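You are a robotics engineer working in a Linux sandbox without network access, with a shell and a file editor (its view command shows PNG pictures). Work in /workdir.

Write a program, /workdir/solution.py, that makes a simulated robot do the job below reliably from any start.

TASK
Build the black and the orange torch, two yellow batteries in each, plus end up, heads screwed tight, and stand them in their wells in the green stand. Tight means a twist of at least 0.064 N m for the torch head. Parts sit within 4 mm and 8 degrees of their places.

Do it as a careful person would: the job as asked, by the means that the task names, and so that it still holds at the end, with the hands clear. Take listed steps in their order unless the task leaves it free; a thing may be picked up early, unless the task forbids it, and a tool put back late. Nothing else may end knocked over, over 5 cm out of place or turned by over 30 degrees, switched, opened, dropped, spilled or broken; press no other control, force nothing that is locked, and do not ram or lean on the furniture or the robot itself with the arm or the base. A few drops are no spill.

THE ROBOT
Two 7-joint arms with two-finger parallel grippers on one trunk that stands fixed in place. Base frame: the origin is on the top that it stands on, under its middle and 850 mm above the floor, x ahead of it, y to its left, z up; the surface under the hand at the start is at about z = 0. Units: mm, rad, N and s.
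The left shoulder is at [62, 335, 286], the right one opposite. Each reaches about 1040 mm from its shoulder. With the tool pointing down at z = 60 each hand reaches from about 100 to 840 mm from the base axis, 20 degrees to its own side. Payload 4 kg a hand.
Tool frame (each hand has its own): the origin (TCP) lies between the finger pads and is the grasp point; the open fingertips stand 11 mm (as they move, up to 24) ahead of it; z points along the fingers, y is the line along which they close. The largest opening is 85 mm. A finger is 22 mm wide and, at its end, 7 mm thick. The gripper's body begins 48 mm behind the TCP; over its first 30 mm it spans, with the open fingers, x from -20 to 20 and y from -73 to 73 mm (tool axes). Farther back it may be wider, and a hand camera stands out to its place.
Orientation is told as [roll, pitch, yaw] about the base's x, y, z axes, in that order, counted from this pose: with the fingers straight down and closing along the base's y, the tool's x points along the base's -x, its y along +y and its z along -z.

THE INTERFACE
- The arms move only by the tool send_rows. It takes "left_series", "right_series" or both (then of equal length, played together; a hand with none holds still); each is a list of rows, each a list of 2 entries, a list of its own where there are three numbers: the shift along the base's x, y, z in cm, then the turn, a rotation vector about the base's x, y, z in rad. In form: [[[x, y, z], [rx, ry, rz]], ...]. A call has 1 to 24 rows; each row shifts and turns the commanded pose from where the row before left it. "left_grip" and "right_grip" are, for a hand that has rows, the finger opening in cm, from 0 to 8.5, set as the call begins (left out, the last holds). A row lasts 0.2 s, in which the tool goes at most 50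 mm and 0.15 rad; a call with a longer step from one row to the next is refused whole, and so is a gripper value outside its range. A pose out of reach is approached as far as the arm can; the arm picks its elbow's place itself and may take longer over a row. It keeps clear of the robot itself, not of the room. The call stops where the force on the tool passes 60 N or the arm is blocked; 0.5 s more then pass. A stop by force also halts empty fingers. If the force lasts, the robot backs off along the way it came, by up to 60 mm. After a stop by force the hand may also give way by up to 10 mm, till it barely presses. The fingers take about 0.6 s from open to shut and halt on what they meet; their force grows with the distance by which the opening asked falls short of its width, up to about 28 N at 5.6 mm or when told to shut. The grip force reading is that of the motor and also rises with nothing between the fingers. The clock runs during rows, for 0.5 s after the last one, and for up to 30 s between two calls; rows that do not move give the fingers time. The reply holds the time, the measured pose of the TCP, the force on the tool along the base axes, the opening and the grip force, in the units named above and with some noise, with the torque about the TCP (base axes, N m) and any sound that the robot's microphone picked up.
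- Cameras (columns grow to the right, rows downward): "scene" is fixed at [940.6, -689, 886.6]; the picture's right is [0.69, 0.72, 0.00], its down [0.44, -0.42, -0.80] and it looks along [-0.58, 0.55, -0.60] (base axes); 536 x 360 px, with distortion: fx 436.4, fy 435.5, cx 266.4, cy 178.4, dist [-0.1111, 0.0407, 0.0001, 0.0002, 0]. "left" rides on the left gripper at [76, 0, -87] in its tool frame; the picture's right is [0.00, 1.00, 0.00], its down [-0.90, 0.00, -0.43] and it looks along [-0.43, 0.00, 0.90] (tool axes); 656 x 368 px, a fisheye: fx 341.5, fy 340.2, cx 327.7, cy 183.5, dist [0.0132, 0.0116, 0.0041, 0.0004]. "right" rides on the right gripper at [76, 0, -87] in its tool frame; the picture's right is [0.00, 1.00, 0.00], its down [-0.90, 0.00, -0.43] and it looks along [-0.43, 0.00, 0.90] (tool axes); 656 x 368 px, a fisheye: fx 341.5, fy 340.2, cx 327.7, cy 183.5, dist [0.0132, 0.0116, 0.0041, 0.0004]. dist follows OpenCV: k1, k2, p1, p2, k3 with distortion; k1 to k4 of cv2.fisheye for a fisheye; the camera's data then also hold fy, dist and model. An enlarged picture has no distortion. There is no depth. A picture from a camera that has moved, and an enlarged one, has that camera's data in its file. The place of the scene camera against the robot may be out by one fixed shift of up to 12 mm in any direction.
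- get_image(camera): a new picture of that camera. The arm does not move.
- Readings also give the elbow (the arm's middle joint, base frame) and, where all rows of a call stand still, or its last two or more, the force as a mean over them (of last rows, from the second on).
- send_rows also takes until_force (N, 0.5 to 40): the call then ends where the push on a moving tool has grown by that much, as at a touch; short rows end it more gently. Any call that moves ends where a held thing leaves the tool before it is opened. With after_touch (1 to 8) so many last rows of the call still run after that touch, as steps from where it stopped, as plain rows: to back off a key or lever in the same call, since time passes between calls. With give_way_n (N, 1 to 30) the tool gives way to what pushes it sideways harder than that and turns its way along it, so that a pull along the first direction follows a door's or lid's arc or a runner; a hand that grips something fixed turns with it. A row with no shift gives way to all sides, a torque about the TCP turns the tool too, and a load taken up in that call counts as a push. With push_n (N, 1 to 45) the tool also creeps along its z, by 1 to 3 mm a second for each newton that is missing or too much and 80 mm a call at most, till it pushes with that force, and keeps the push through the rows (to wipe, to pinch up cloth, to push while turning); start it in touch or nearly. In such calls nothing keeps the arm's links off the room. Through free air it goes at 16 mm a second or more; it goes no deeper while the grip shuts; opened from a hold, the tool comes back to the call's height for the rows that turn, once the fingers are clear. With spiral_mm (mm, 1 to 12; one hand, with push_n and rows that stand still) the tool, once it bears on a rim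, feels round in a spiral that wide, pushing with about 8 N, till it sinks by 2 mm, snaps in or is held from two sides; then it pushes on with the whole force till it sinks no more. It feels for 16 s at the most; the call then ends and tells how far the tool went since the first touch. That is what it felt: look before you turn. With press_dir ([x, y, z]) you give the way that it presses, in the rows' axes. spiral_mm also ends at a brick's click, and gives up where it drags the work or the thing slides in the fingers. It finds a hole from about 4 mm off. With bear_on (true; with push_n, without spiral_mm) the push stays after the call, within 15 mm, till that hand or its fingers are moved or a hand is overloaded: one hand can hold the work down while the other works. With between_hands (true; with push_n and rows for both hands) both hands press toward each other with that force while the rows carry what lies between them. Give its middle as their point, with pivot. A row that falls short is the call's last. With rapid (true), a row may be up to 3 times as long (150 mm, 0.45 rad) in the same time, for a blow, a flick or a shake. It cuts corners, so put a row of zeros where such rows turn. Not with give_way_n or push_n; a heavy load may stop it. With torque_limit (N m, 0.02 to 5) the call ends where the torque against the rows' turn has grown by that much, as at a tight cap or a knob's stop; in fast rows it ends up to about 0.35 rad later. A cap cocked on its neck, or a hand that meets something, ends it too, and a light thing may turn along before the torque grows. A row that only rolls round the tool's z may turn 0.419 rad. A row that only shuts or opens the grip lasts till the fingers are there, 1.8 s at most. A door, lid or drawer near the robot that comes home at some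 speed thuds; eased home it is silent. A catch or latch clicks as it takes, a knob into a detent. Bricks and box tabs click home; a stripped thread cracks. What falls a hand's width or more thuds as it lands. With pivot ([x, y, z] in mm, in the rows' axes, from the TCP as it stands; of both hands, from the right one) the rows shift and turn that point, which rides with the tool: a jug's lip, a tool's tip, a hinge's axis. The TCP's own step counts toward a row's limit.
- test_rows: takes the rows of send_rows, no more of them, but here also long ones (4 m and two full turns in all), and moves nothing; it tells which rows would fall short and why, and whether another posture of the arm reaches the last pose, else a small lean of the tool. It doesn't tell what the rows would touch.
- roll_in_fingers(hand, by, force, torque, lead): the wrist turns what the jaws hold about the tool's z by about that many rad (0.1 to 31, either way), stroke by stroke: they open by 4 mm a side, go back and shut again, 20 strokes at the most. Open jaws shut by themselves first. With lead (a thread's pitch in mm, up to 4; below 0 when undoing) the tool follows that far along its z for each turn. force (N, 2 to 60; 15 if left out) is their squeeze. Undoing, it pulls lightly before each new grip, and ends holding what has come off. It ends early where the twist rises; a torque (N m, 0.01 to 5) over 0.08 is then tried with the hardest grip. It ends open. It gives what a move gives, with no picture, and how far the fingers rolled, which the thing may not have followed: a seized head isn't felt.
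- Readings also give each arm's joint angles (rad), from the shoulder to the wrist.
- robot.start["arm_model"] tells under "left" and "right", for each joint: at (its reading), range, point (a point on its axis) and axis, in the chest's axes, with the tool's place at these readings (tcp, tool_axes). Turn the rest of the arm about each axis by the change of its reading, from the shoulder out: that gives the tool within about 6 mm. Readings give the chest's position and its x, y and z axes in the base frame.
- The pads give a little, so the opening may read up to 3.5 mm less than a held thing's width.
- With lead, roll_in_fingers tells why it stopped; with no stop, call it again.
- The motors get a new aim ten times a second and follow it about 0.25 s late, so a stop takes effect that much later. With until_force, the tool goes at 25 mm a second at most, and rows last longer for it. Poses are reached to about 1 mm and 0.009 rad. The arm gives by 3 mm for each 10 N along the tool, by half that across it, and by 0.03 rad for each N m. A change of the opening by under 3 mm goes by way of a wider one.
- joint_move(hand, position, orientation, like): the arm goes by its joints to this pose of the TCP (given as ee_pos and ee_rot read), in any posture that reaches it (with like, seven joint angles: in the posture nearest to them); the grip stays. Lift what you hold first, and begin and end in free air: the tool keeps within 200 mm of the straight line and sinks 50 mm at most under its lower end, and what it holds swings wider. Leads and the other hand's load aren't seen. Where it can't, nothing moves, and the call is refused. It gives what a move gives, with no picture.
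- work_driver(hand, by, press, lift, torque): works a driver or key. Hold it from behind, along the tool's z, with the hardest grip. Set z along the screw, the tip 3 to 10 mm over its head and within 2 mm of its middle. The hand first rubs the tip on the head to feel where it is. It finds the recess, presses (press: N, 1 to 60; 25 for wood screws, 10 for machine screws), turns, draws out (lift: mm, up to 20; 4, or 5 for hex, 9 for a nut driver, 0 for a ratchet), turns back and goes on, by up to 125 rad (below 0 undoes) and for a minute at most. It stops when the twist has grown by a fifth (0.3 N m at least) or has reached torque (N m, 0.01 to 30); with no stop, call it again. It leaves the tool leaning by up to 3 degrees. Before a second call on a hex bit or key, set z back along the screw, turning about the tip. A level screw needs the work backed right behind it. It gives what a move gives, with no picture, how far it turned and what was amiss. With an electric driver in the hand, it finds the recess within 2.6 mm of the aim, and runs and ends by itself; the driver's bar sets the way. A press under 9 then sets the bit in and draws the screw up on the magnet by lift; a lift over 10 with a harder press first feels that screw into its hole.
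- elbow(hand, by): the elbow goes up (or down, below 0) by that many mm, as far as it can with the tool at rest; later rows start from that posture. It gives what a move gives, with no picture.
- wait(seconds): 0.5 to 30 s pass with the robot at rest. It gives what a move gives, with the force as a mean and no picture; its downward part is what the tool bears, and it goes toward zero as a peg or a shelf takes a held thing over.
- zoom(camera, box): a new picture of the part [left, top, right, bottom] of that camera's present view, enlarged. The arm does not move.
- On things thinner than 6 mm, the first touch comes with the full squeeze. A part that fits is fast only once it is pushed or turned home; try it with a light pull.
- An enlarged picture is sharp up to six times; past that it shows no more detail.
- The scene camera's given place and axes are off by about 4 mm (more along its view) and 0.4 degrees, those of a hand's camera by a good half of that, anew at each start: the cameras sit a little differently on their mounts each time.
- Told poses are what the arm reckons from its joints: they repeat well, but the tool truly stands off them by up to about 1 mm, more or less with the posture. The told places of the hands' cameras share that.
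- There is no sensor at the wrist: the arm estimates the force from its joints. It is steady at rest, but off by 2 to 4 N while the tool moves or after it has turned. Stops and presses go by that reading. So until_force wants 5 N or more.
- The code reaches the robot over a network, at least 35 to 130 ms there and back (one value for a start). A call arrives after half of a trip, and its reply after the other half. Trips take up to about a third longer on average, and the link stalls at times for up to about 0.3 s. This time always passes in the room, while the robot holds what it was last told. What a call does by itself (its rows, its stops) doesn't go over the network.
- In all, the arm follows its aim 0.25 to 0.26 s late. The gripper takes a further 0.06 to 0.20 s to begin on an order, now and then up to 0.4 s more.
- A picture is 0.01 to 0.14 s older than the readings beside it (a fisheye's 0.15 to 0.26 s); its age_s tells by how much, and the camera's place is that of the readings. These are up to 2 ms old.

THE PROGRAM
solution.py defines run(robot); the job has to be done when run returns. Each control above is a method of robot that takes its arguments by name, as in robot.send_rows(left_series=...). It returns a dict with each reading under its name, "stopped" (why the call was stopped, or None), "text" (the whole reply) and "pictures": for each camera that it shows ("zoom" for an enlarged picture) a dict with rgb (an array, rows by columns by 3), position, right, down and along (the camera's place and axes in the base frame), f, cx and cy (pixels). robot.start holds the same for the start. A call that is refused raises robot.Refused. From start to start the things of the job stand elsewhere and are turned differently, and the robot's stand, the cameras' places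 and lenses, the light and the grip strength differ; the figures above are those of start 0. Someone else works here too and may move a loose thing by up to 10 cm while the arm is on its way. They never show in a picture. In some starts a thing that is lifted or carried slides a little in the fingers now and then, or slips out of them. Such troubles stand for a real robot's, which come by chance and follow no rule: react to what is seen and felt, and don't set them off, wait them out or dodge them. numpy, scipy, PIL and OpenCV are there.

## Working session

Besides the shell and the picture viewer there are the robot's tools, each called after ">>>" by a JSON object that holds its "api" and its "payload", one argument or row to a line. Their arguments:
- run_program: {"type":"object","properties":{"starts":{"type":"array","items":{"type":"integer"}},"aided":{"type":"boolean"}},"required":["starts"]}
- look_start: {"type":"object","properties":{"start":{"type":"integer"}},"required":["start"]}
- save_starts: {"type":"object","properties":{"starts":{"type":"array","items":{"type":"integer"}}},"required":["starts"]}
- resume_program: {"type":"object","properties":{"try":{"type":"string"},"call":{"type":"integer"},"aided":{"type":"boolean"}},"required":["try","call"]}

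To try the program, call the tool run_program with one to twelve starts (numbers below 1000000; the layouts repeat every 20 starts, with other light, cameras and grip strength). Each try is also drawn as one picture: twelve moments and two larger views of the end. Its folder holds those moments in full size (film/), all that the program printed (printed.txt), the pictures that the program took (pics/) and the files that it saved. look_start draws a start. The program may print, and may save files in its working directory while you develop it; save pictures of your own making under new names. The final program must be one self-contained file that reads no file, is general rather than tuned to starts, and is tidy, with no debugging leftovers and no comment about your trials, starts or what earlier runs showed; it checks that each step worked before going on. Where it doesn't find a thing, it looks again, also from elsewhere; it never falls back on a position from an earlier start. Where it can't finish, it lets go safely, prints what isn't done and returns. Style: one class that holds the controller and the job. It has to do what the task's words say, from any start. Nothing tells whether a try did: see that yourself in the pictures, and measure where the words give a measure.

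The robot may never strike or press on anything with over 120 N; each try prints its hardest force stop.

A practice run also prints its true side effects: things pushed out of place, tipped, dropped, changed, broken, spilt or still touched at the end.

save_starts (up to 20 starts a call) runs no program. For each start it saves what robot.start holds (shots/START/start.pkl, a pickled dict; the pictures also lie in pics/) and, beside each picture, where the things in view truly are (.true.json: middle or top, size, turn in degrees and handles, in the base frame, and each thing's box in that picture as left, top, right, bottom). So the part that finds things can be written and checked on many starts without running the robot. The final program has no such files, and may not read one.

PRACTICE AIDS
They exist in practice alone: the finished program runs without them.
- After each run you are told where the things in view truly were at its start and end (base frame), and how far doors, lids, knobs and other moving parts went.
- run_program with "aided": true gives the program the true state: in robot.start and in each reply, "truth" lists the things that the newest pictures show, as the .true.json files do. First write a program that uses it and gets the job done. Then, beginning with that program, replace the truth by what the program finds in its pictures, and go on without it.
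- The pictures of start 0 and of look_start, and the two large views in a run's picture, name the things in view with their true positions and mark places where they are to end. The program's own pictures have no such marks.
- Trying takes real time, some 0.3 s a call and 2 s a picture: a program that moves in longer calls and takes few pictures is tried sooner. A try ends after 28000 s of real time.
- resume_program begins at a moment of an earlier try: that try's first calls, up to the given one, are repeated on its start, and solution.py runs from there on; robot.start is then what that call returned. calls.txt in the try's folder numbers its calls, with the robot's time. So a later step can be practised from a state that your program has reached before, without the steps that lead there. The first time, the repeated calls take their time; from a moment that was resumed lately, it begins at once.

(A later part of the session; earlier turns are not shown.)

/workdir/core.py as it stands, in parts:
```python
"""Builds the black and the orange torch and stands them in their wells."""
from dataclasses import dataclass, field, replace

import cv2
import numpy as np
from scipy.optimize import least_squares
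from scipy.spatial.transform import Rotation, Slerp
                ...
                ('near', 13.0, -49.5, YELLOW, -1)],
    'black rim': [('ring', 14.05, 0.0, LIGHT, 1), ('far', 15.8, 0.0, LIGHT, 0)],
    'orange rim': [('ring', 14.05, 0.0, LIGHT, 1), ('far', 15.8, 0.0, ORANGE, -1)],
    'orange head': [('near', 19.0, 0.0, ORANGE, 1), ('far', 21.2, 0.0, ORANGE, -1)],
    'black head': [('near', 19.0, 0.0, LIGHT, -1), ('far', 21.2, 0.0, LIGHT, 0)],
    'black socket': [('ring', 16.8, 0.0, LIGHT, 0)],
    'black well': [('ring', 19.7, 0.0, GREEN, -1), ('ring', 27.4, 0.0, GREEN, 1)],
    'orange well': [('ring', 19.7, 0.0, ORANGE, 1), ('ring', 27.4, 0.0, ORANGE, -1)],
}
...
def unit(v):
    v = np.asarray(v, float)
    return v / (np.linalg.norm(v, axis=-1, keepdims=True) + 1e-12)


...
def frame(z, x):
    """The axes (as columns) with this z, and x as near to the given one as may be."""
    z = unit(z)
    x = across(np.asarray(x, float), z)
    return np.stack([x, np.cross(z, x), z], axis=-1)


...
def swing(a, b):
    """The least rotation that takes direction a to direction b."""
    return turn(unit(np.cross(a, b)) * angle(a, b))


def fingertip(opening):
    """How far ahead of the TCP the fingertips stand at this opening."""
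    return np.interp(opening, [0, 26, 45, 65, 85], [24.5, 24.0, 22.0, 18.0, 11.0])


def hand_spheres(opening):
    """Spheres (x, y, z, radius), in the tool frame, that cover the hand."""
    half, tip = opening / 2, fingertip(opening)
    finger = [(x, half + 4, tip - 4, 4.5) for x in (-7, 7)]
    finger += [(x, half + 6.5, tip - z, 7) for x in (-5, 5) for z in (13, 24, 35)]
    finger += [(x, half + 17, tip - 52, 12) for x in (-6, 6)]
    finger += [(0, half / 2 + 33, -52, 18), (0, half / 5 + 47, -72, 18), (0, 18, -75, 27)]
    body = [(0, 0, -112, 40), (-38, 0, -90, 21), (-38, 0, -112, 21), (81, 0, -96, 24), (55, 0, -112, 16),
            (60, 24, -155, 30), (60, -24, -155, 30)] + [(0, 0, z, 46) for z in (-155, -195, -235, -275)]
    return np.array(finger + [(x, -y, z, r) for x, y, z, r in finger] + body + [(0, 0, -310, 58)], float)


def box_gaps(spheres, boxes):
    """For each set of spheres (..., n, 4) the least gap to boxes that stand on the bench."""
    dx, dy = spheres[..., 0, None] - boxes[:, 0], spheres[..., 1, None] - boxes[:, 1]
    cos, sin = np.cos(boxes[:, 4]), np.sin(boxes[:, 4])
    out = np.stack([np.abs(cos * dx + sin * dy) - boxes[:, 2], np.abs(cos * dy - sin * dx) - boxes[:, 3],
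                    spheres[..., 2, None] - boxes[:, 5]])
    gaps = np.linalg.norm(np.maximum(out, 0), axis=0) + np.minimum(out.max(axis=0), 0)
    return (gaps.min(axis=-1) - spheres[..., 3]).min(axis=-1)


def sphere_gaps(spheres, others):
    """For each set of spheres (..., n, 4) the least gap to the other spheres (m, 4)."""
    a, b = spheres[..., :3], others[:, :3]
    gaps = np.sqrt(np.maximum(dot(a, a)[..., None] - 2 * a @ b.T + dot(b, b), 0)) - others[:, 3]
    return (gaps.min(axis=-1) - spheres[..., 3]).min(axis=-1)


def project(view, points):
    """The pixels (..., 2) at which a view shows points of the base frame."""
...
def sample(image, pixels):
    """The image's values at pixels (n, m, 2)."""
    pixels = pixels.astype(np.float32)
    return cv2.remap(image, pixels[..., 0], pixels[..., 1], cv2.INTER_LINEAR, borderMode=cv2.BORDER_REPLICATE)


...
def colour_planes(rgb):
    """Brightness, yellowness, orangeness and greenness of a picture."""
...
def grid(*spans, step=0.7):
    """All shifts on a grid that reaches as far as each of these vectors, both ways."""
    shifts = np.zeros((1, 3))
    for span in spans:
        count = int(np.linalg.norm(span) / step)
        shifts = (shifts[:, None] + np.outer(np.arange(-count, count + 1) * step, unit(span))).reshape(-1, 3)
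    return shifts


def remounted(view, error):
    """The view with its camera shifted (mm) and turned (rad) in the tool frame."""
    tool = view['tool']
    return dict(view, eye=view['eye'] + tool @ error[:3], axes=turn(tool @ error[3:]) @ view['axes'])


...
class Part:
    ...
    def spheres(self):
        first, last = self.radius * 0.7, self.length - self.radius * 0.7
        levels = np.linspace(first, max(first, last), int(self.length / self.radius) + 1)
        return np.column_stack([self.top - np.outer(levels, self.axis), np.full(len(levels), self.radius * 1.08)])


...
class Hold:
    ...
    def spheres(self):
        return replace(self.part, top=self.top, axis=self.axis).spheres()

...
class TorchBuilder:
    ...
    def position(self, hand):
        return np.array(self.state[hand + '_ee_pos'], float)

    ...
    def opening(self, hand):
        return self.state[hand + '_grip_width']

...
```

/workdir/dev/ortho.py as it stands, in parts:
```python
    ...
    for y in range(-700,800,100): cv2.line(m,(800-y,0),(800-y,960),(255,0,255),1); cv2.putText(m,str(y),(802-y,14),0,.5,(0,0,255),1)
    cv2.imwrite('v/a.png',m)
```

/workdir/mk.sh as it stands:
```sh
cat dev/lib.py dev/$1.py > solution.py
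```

View /workdir/v/m.png

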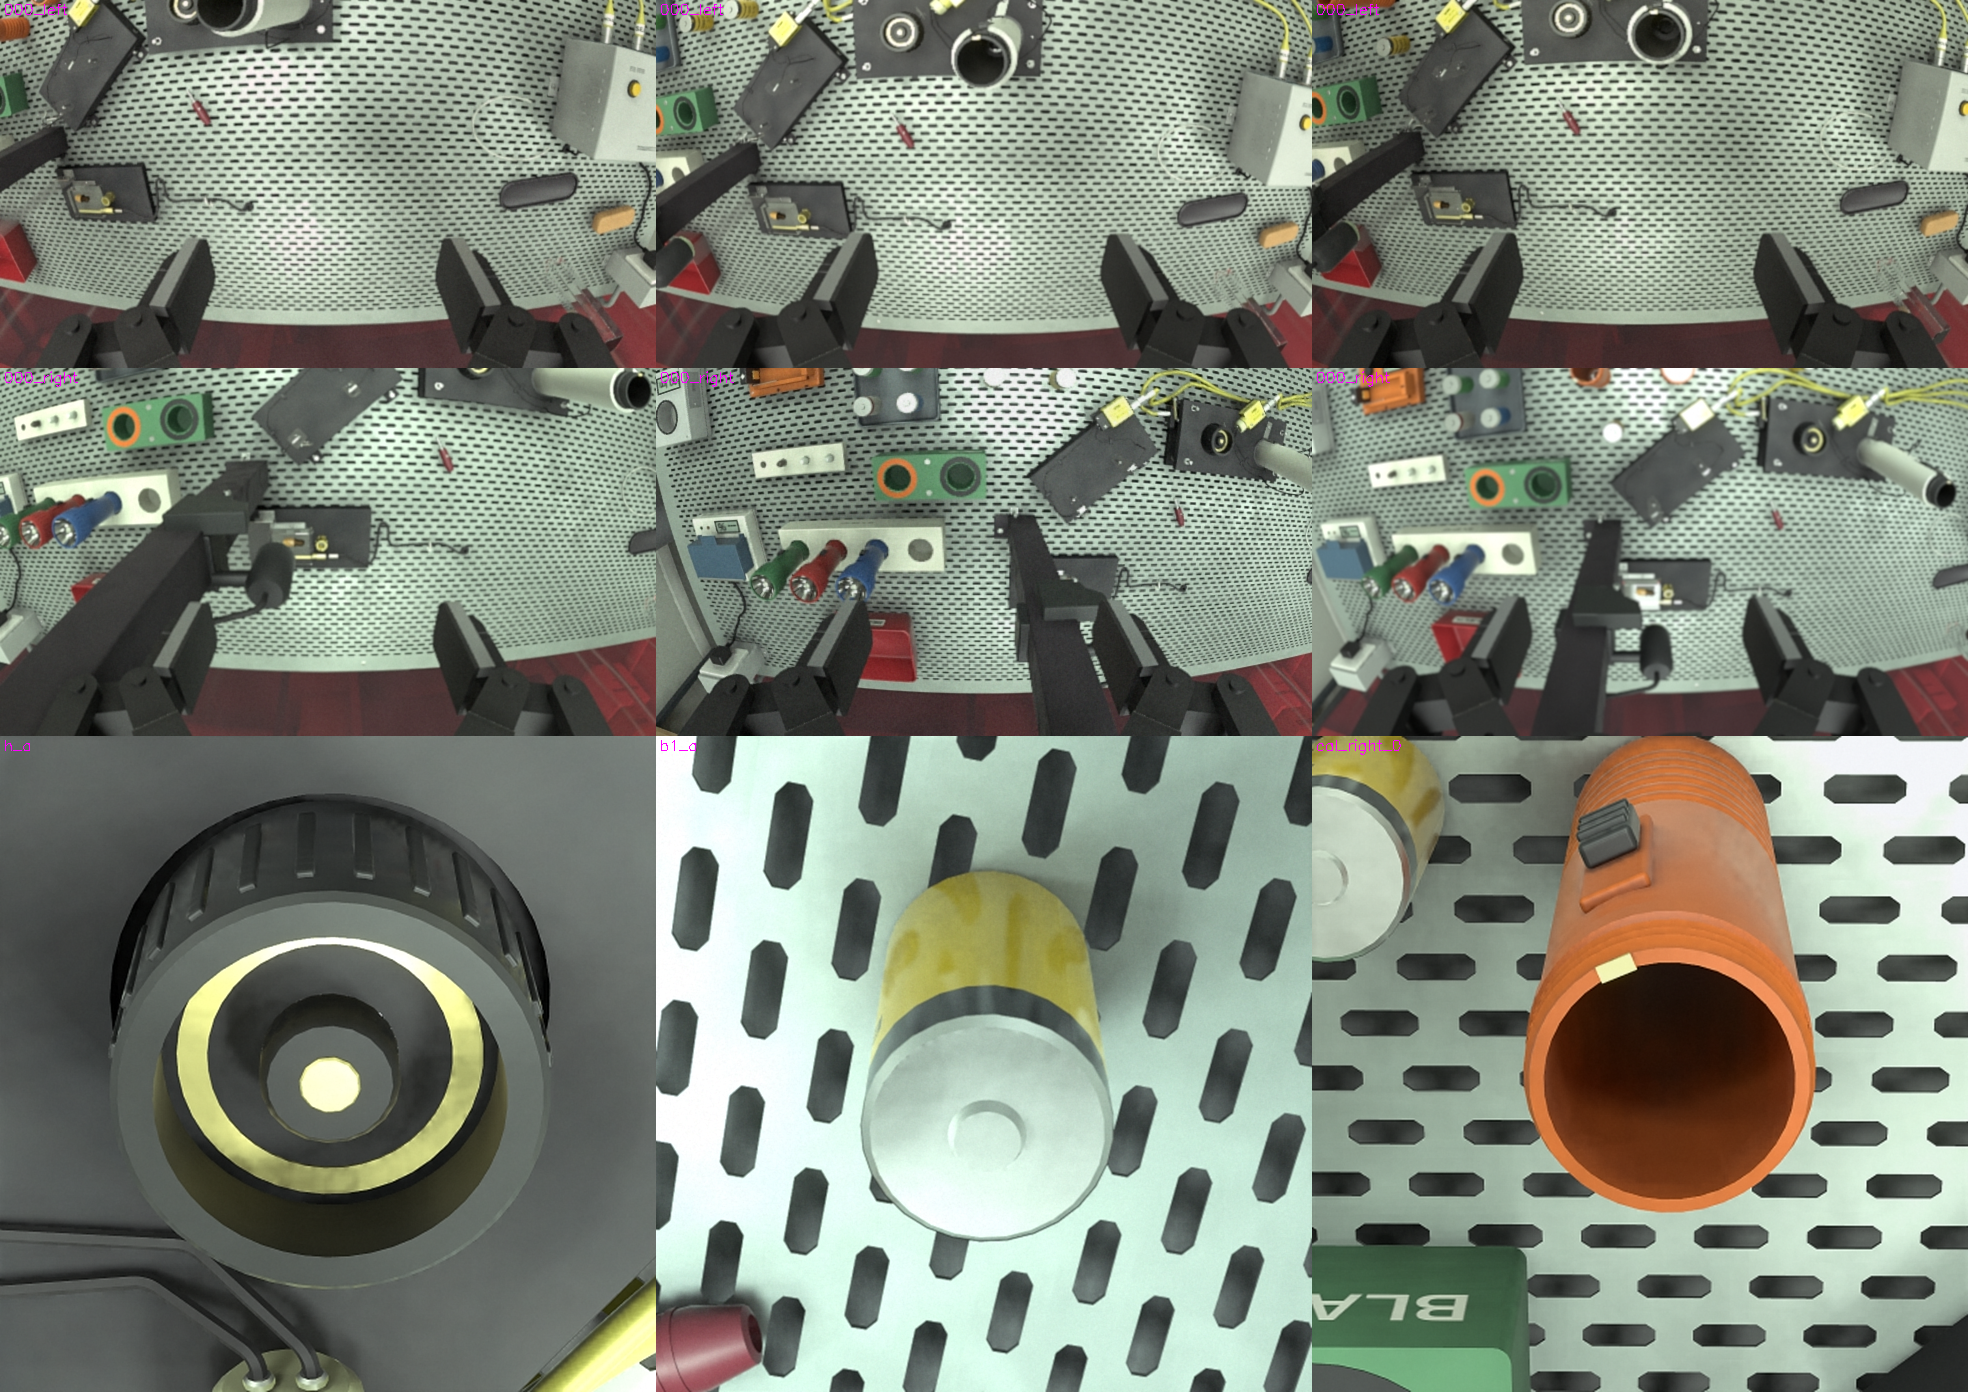

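```bash
cd /workdir && cat > dev/t2.py <<'EOF'
import sys,pickle; sys.path.insert(0,'.')
from core import *
np.set_printoptions(suppress=True,precision=3)
st=pickle.load(open('shots/0/start.pkl','rb')); print(st['arm_model']['left']['range'])
rim=np.array([342.43,263.99,222.37]); ax=unit([0.0717,-0.1183,0.9904])
e=np.array([-9.3410e-01,-1.9360e-01,1.4441e+00,-3.0000e-03,4.8000e-03,-1.0000e-03])
vs=[]
for i in range(5):
    v=pickle.load(open(f'runs/007_start20/cal_left_{i}.pkl','rb')); v['planes']=colour_planes(v['rgb']); vs.append(remounted(v,e))
v=pickle.load(open(f'runs/007_start20/b0_f.pkl','rb')); vs.append(v)
u,w=frame(ax,[1,0,0]).T[:2]
out=[]
for lev in (-12,-14,-16):
  row=[]
  for v in vs:
    g=np.arange(-26,26,.16); X,Y=np.meshgrid(g,g); P=rim+ax*lev+X[...,None]*u+Y[...,None]*w
    im=sample(v['rgb'],project(v,P))[...,::-1].copy()
    for r in (17.5,21): cv2.circle(im,(162,162),int(r/.16),(0,0,255),1)
    row.append(im)
  out.append(np.hstack(row))
cv2.imwrite('v/a.png',np.vstack(out))
EOF
python3 dev/t2.py; sed -i "s#'v/a.png'#'v/ortho.png'#" dev/ortho.py; python3 dev/ortho.py
```

```text
[[-3.05433, 3.05433], [-2.19911, 2.19911], [-3.05433, 3.05433], [0.03491, 2.53073], [-3.05433, 3.05433], [-2.04204, 2.04204], [-3.05433, 3.05433]]
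[(0, 0), (50, -100), (50, -150), (0, 0), (50, -50), (0, 0), (0, 0), (50, -100), (0, 0), (0, 100), (50, 50), (0, 0), (50, -50), (50, -50), (0, -50), (50, 0), (50, -100), (50, -100), (50, -50), (0, 0)]/workdir/dev/ortho.py:22: RuntimeWarning: All-NaN slice encountered
  m=np.nan_to_num(np.nanpercentile(np.array(out),35,axis=0) if 0 else np.nanmedian(np.array(out),0)).astype(np.uint8)[...,::-1].copy()
```

View /workdir/v/a.png

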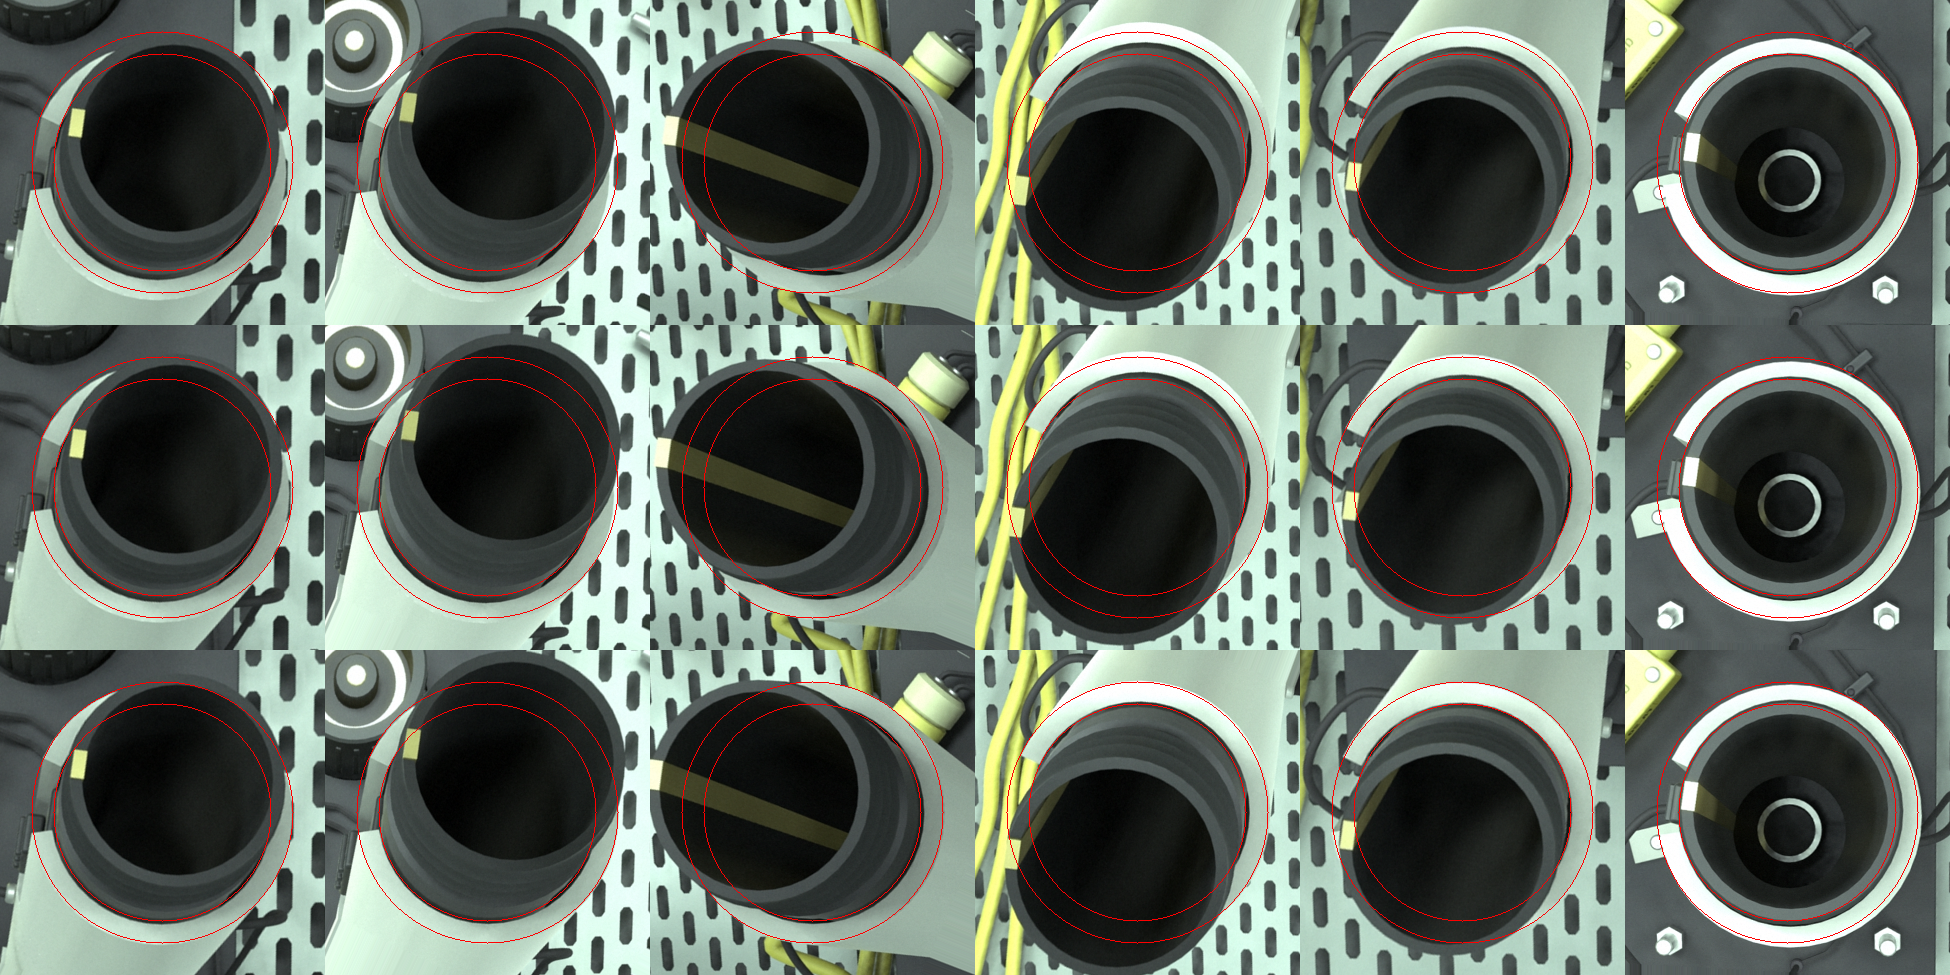

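View /workdir/v/ortho.png

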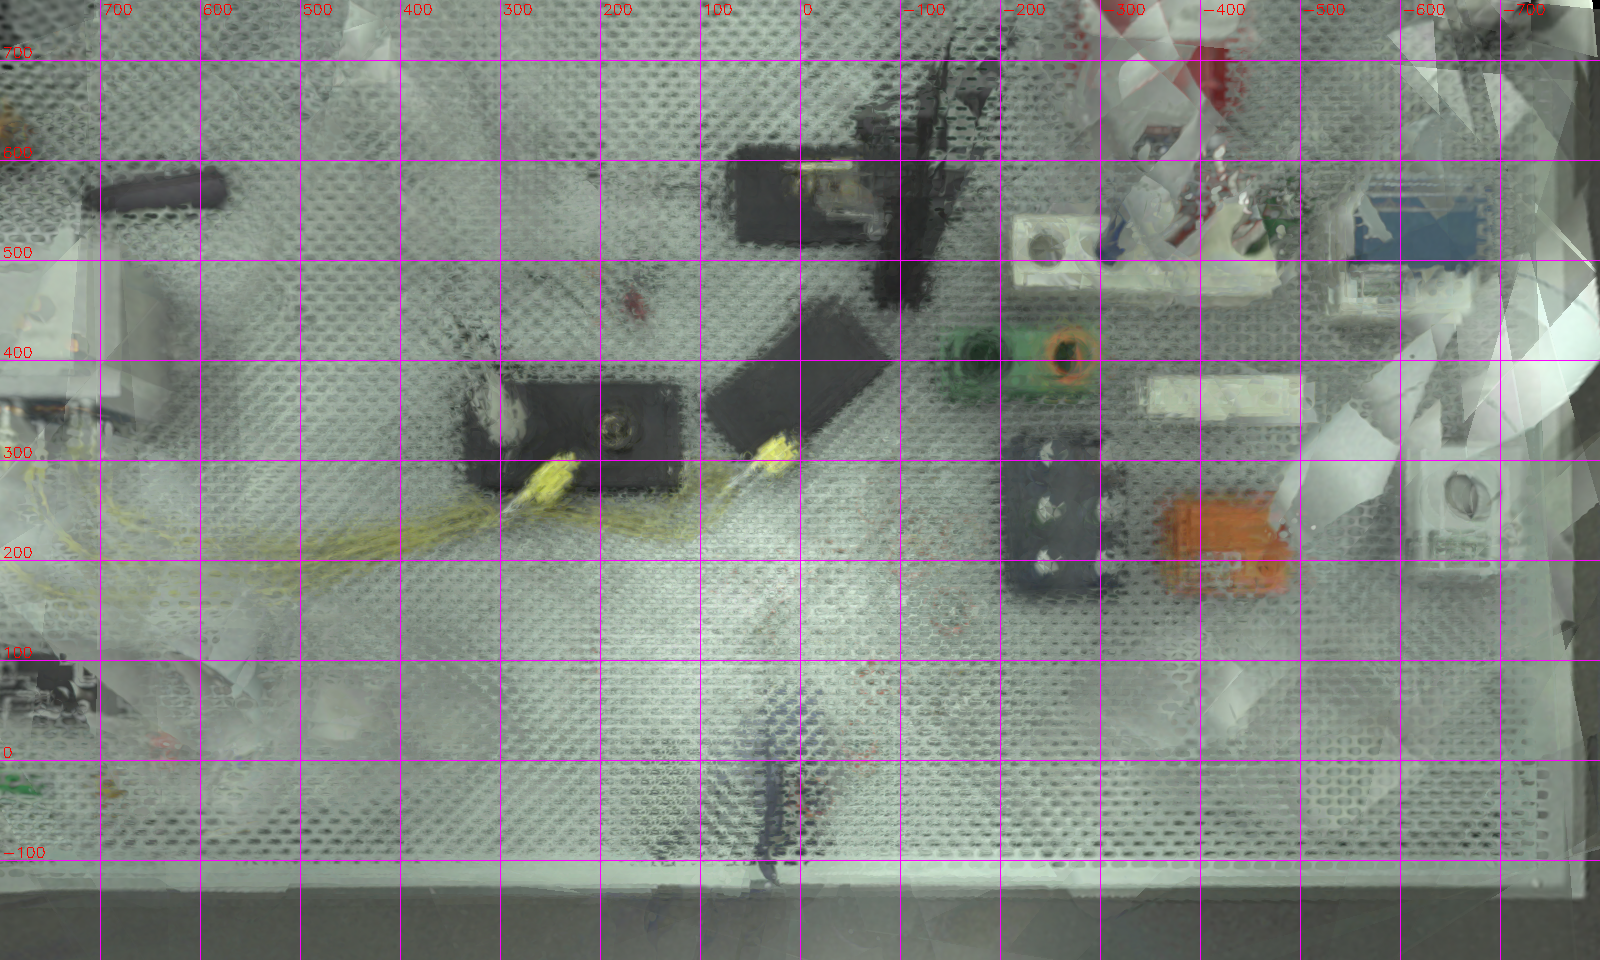

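```bash
cd /workdir
mkdir -p src && cp core.py dev/core_old.py && cat > src/a_head.py <<'EOF'
"""Builds the black and the orange torch and stands them in their wells.

Each torch is built in the bench's slotted tube, which keeps the barrel from turning while the head is screwed on.
All parts are round, and are measured by laying their outlines on the edges in the hand cameras' pictures.
Lengths are in mm, angles in rad, and places in the base frame unless told otherwise.
"""
from dataclasses import dataclass, field, replace

import cv2
import numpy as np
from scipy.optimize import least_squares
from scipy.spatial.transform import Rotation, Slerp

UP = np.array([0.0, 0.0, 1.0])
TOOL_DOWN = np.diag([-1.0, 1.0, -1.0])
HANDS = ('left', 'right')
OTHER = {'left': 'right', 'right': 'left'}
SIDE = {'left': 1.0, 'right': -1.0}
STILL = [[0.0, 0.0, 0.0], [0.0, 0.0, 0.0]]
ROLL_LIMIT = 2.6
TWIST = 0.2                                     # N m, with which the heads are tightened

# Radius and length of the parts, and how far the fingers reach down them.
SIZES = {'battery': (13.0, 50.0), 'barrel': (16.5, 122.0), 'head': (21.3, 30.0), 'torch': (21.3, 142.0)}
FINGER_REACH = 23.0

# Colour planes in which edges are sought.
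LIGHT, YELLOW, ORANGE, GREEN = range(4)

# Outlines, from the middle of the top face. A row is (kind, radius, level, plane, sign). 'side' is the pair of
# flanks between two levels, 'end' the silhouette of an end, 'band' a line round the wall, 'ring' a circle on an end
# face and 'near' its half toward the camera. The sign tells whether the plane rises or falls outward (for a band:
# toward the foot); 0 is either.
OUTLINES = {
    'yellow battery': [('side', 13.0, (-46.0, -9.0), YELLOW, -1), ('band', 13.0, -7.5, YELLOW, 1),
                       ('band', 13.0, -49.5, YELLOW, -1), ('band', 13.0, -0.8, LIGHT, -1)],
    'orange barrel': [('ring', 14.05, 0.0, LIGHT, 1), ('end', 15.8, 0.0, ORANGE, -1),
                      ('side', 16.5, (-118.0, -4.0), ORANGE, -1), ('end', 16.5, -122.0, ORANGE, -1)],
    'black barrel': [('ring', 14.05, 0.0, LIGHT, 1), ('end', 15.8, 0.0, LIGHT, 1),
                     ('side', 16.5, (-118.0, -4.0), LIGHT, 1), ('end', 16.5, -122.0, LIGHT, 1)],
    'orange head': [('near', 19.0, 0.0, ORANGE, 1), ('end', 21.2, 0.0, ORANGE, -1),
                    ('side', 21.3, (-22.0, -2.0), ORANGE, -1), ('end', 20.3, -30.0, ORANGE, -1),
                    ('ring', 16.8, -30.0, LIGHT, 0)],
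    'black head': [('near', 19.0, 0.0, LIGHT, -1), ('end', 21.2, 0.0, LIGHT, 1),
                   ('side', 21.3, (-22.0, -2.0), LIGHT, 1), ('end', 20.3, -30.0, LIGHT, 0),
                   ('ring', 16.8, -30.0, LIGHT, 0)],
    'orange torch': [('near', 19.0, 0.0, ORANGE, 1), ('end', 21.2, 0.0, ORANGE, -1),
                     ('side', 21.3, (-22.0, -2.0), ORANGE, -1), ('side', 16.5, (-138.0, -45.0), ORANGE, -1),
                     ('end', 16.5, -142.0, ORANGE, -1)],
    'black torch': [('near', 19.0, 0.0, LIGHT, -1), ('end', 21.2, 0.0, LIGHT, 1),
                    ('side', 21.3, (-22.0, -2.0), LIGHT, 1), ('side', 16.5, (-138.0, -45.0), LIGHT, 1),
                    ('end', 16.5, -142.0, LIGHT, 1)],
    'black rim': [('ring', 14.05, 0.0, LIGHT, 1), ('end', 15.8, 0.0, LIGHT, 0)],
    'orange rim': [('ring', 14.05, 0.0, LIGHT, 1), ('end', 15.8, 0.0, ORANGE, -1)],
    'black lens': [('near', 19.0, 0.0, LIGHT, -1), ('end', 21.2, 0.0, LIGHT, 0)],
    'orange lens': [('near', 19.0, 0.0, ORANGE, 1), ('end', 21.2, 0.0, ORANGE, -1)],
    'black well': [('ring', 19.7, 0.0, GREEN, -1), ('ring', 27.4, 0.0, GREEN, 1)],
    'orange well': [('ring', 19.7, 0.0, ORANGE, 1), ('ring', 27.4, 0.0, ORANGE, -1)],
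    'tube': [('ring', 17.7, 0.0, LIGHT, 1), ('end', 21.0, 0.0, LIGHT, -1)],
}

# The bench's fixed furniture, from the middle of the green stand, with y from the orange well to the black one.
WELL_SPACING, WELL_TOP, WELL_DEPTH = 84.0, 40.0, 32.0
TUBE_MOUTH, TUBE_AXIS, TUBE_DEPTH = (-54.2, 490.8, 208.4), (0.07, -0.12, 0.99), 108.0
NEST = (-72.5, 403.0, 36.0)
# Boxes (x, y, half x, half y, turn, top) to keep clear of.
FURNITURE = np.array([
    (0, 0, 33, 84, 0, 40),            # green stand
    (-72, 451, 56, 111, 0, 36),       # fixture plate
    (-115, 471, 16, 38, 0.75, 75),    # its sensor
    (-64, 508, 32, 34, 0, 150),       # tube, with its leads
    (-56, 494, 22, 24, 0, 208),
    (-17, 226, 50, 82, -0.73, 36),    # second fixture
    (-88, 251, 15, 24, 0.75, 58),
    (-40, 268, 14, 14, 0, 80),
    (44, 178, 14, 14, 0, 80),
    (168, 221, 50, 76, 0, 55),        # bulb fixture
    (87, 128, 23, 23, 0, 452),        # lamp post
    (87, 128, 31, 30, 0, 250),
    (135, 175, 26, 32, 0, 310),
    (108, -114, 38, 135, 0, 42),      # rack and its torches
    (105, -147, 23, 88, 0, 151),
    (-150, -44, 85, 62, 0, 15),       # tray and its batteries
    (-150, -47, 67, 44, 0, 55),
    (-35, -194, 22, 86, 0, 40),       # spare bulbs
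    (-180, -194, 52, 66, 0, 55),      # battery tester
    (-150, -440, 65, 55, 0, 70),      # meters and supply
    (110, -380, 75, 80, 0, 80),
    (20, 1010, 100, 120, 0, 150),
    (-160, 560, 35, 290, 0, 1),       # cables
    (55, 385, 25, 20, 0, 1),
], float)

# The robot's own mast and arm mounts, as such boxes in the base frame.
MAST = np.array([(0, 0, 38, 38, 0, 85), (0, 0, 88, 24, 0, 115), (-5, 0, 25, 20, 0, 250), (-45, 0, 30, 20, 0, 480),
                 (-95, 0, 40, 20, 0, 900)], float)
MOUNTS = np.array([(60, 330, 44, 44, 0, 330), (60, -330, 44, 44, 0, 330)], float)


# Geometry

def norm(v):
    return np.linalg.norm(v, axis=-1)


def unit(v):
    v = np.asarray(v, float)
    return v / (norm(v)[..., None] + 1e-12)


def dot(a, b):
    return np.sum(a * b, axis=-1)


def aside(v, axis):
    """The part of v that is square to axis."""
    return v - axis * dot(v, axis)[..., None]


def across(v, axis):
    return unit(aside(v, axis))


def turn(vector):
    return Rotation.from_rotvec(vector).as_matrix()


def frame(z, x):
    """The axes (as columns) with this z, and x as near to the given one as may be."""
    z = unit(z)
    x = across(np.asarray(x, float), z)
    return np.stack(np.broadcast_arrays(x, np.cross(z, x), z), axis=-1)


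def square_to(axis):
    """Two unit vectors that are square to axis and to each other; the second is level."""
    return frame(axis, UP if abs(axis[2]) < 0.95 else [1.0, 0.0, 0.0]).T[:2]


def around(axis, count):
    """So many unit vectors, evenly spread round an axis."""
    angles = np.arange(count) * 2 * np.pi / count
    return np.column_stack([np.cos(angles), np.sin(angles)]) @ square_to(axis)


def angle(a, b):
    return np.arccos(np.clip(dot(unit(a), unit(b)), -1, 1))


def angle_about(axis, a, b):
    """The angle by which a must turn about axis to point toward b."""
    a, b = aside(a, axis), aside(b, axis)
    return np.arctan2(dot(np.cross(a, b), axis), dot(a, b))


def swing(a, b):
    """The least rotation that takes direction a to direction b."""
    return turn(unit(np.cross(a, b)) * angle(a, b))


def grid(*spans, step):
    """All shifts on a grid that reaches as far as each of these vectors, both ways."""
    shifts = np.zeros((1, 3))
    for span in spans:
        count = int(norm(span) / step)
        shifts = (shifts[:, None] + np.outer(np.arange(-count, count + 1) * step, unit(span))).reshape(-1, 3)
    return shifts


def fingertip(opening):
    """How far ahead of the TCP the fingertips stand at this opening."""
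    return np.interp(opening, [0, 26, 45, 65, 85], [24.5, 24.0, 22.0, 18.0, 11.0])


def hand_spheres(opening):
    """Spheres (x, y, z, radius), in the tool frame, that cover the hand."""
    half, tip = opening / 2, fingertip(opening)
    finger = [(x, half + 4, tip - 4, 4.5) for x in (-7, 7)]
    finger += [(x, half + 6.5, tip - z, 7) for x in (-5, 5) for z in (13, 24, 35)]
    finger += [(x, half + 17, tip - 52, 12) for x in (-6, 6)]
    finger += [(0, half / 2 + 33, -52, 18), (0, half / 5 + 47, -72, 18), (0, 18, -75, 27)]
    body = [(0, 0, -112, 40), (-38, 0, -90, 21), (-38, 0, -112, 21), (81, 0, -96, 24), (55, 0, -112, 16),
            (60, 24, -155, 30), (60, -24, -155, 30)] + [(0, 0, z, 46) for z in (-155, -195, -235, -275)]
    return np.array(finger + [(x, -y, z, r) for x, y, z, r in finger] + body + [(0, 0, -310, 58)], float)


def placed(spheres, position, axes):
    """Spheres of the tool frame, at tool poses (..., 3) and (..., 3, 3)."""
    centres = position[..., None, :] + spheres[:, :3] @ np.swapaxes(axes, -1, -2)
    return np.concatenate([centres, np.broadcast_to(spheres[:, 3:], centres.shape[:-1] + (1,))], axis=-1)


def beyond_boxes(points, boxes):
    """How far each point lies beyond each box along its three axes: (3, ..., boxes)."""
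    dx, dy = points[..., 0, None] - boxes[:, 0], points[..., 1, None] - boxes[:, 1]
    cos, sin = np.cos(boxes[:, 4]), np.sin(boxes[:, 4])
    return np.stack([np.abs(cos * dx + sin * dy) - boxes[:, 2], np.abs(cos * dy - sin * dx) - boxes[:, 3],
                     points[..., 2, None] - boxes[:, 5]])


def box_gaps(spheres, boxes):
    """For each set of spheres (..., n, 4) the least gap to boxes that stand on the bench."""
    out = beyond_boxes(spheres, boxes)
    gaps = np.sqrt(np.sum(np.maximum(out, 0) ** 2, axis=0)) + np.minimum(out.max(axis=0), 0)
    return (gaps.min(axis=-1) - spheres[..., 3]).min(axis=-1)


def sphere_gaps(spheres, others):
    """For each set of spheres (..., n, 4) the least gap to the other spheres (m, 4)."""
    a, b = spheres[..., :3], others[:, :3]
    gaps = np.sqrt(np.maximum(dot(a, a)[..., None] - 2 * a @ b.T + dot(b, b), 0)) - others[:, 3]
    return (gaps.min(axis=-1) - spheres[..., 3]).min(axis=-1)


EOF
```

```text
(no output)
```

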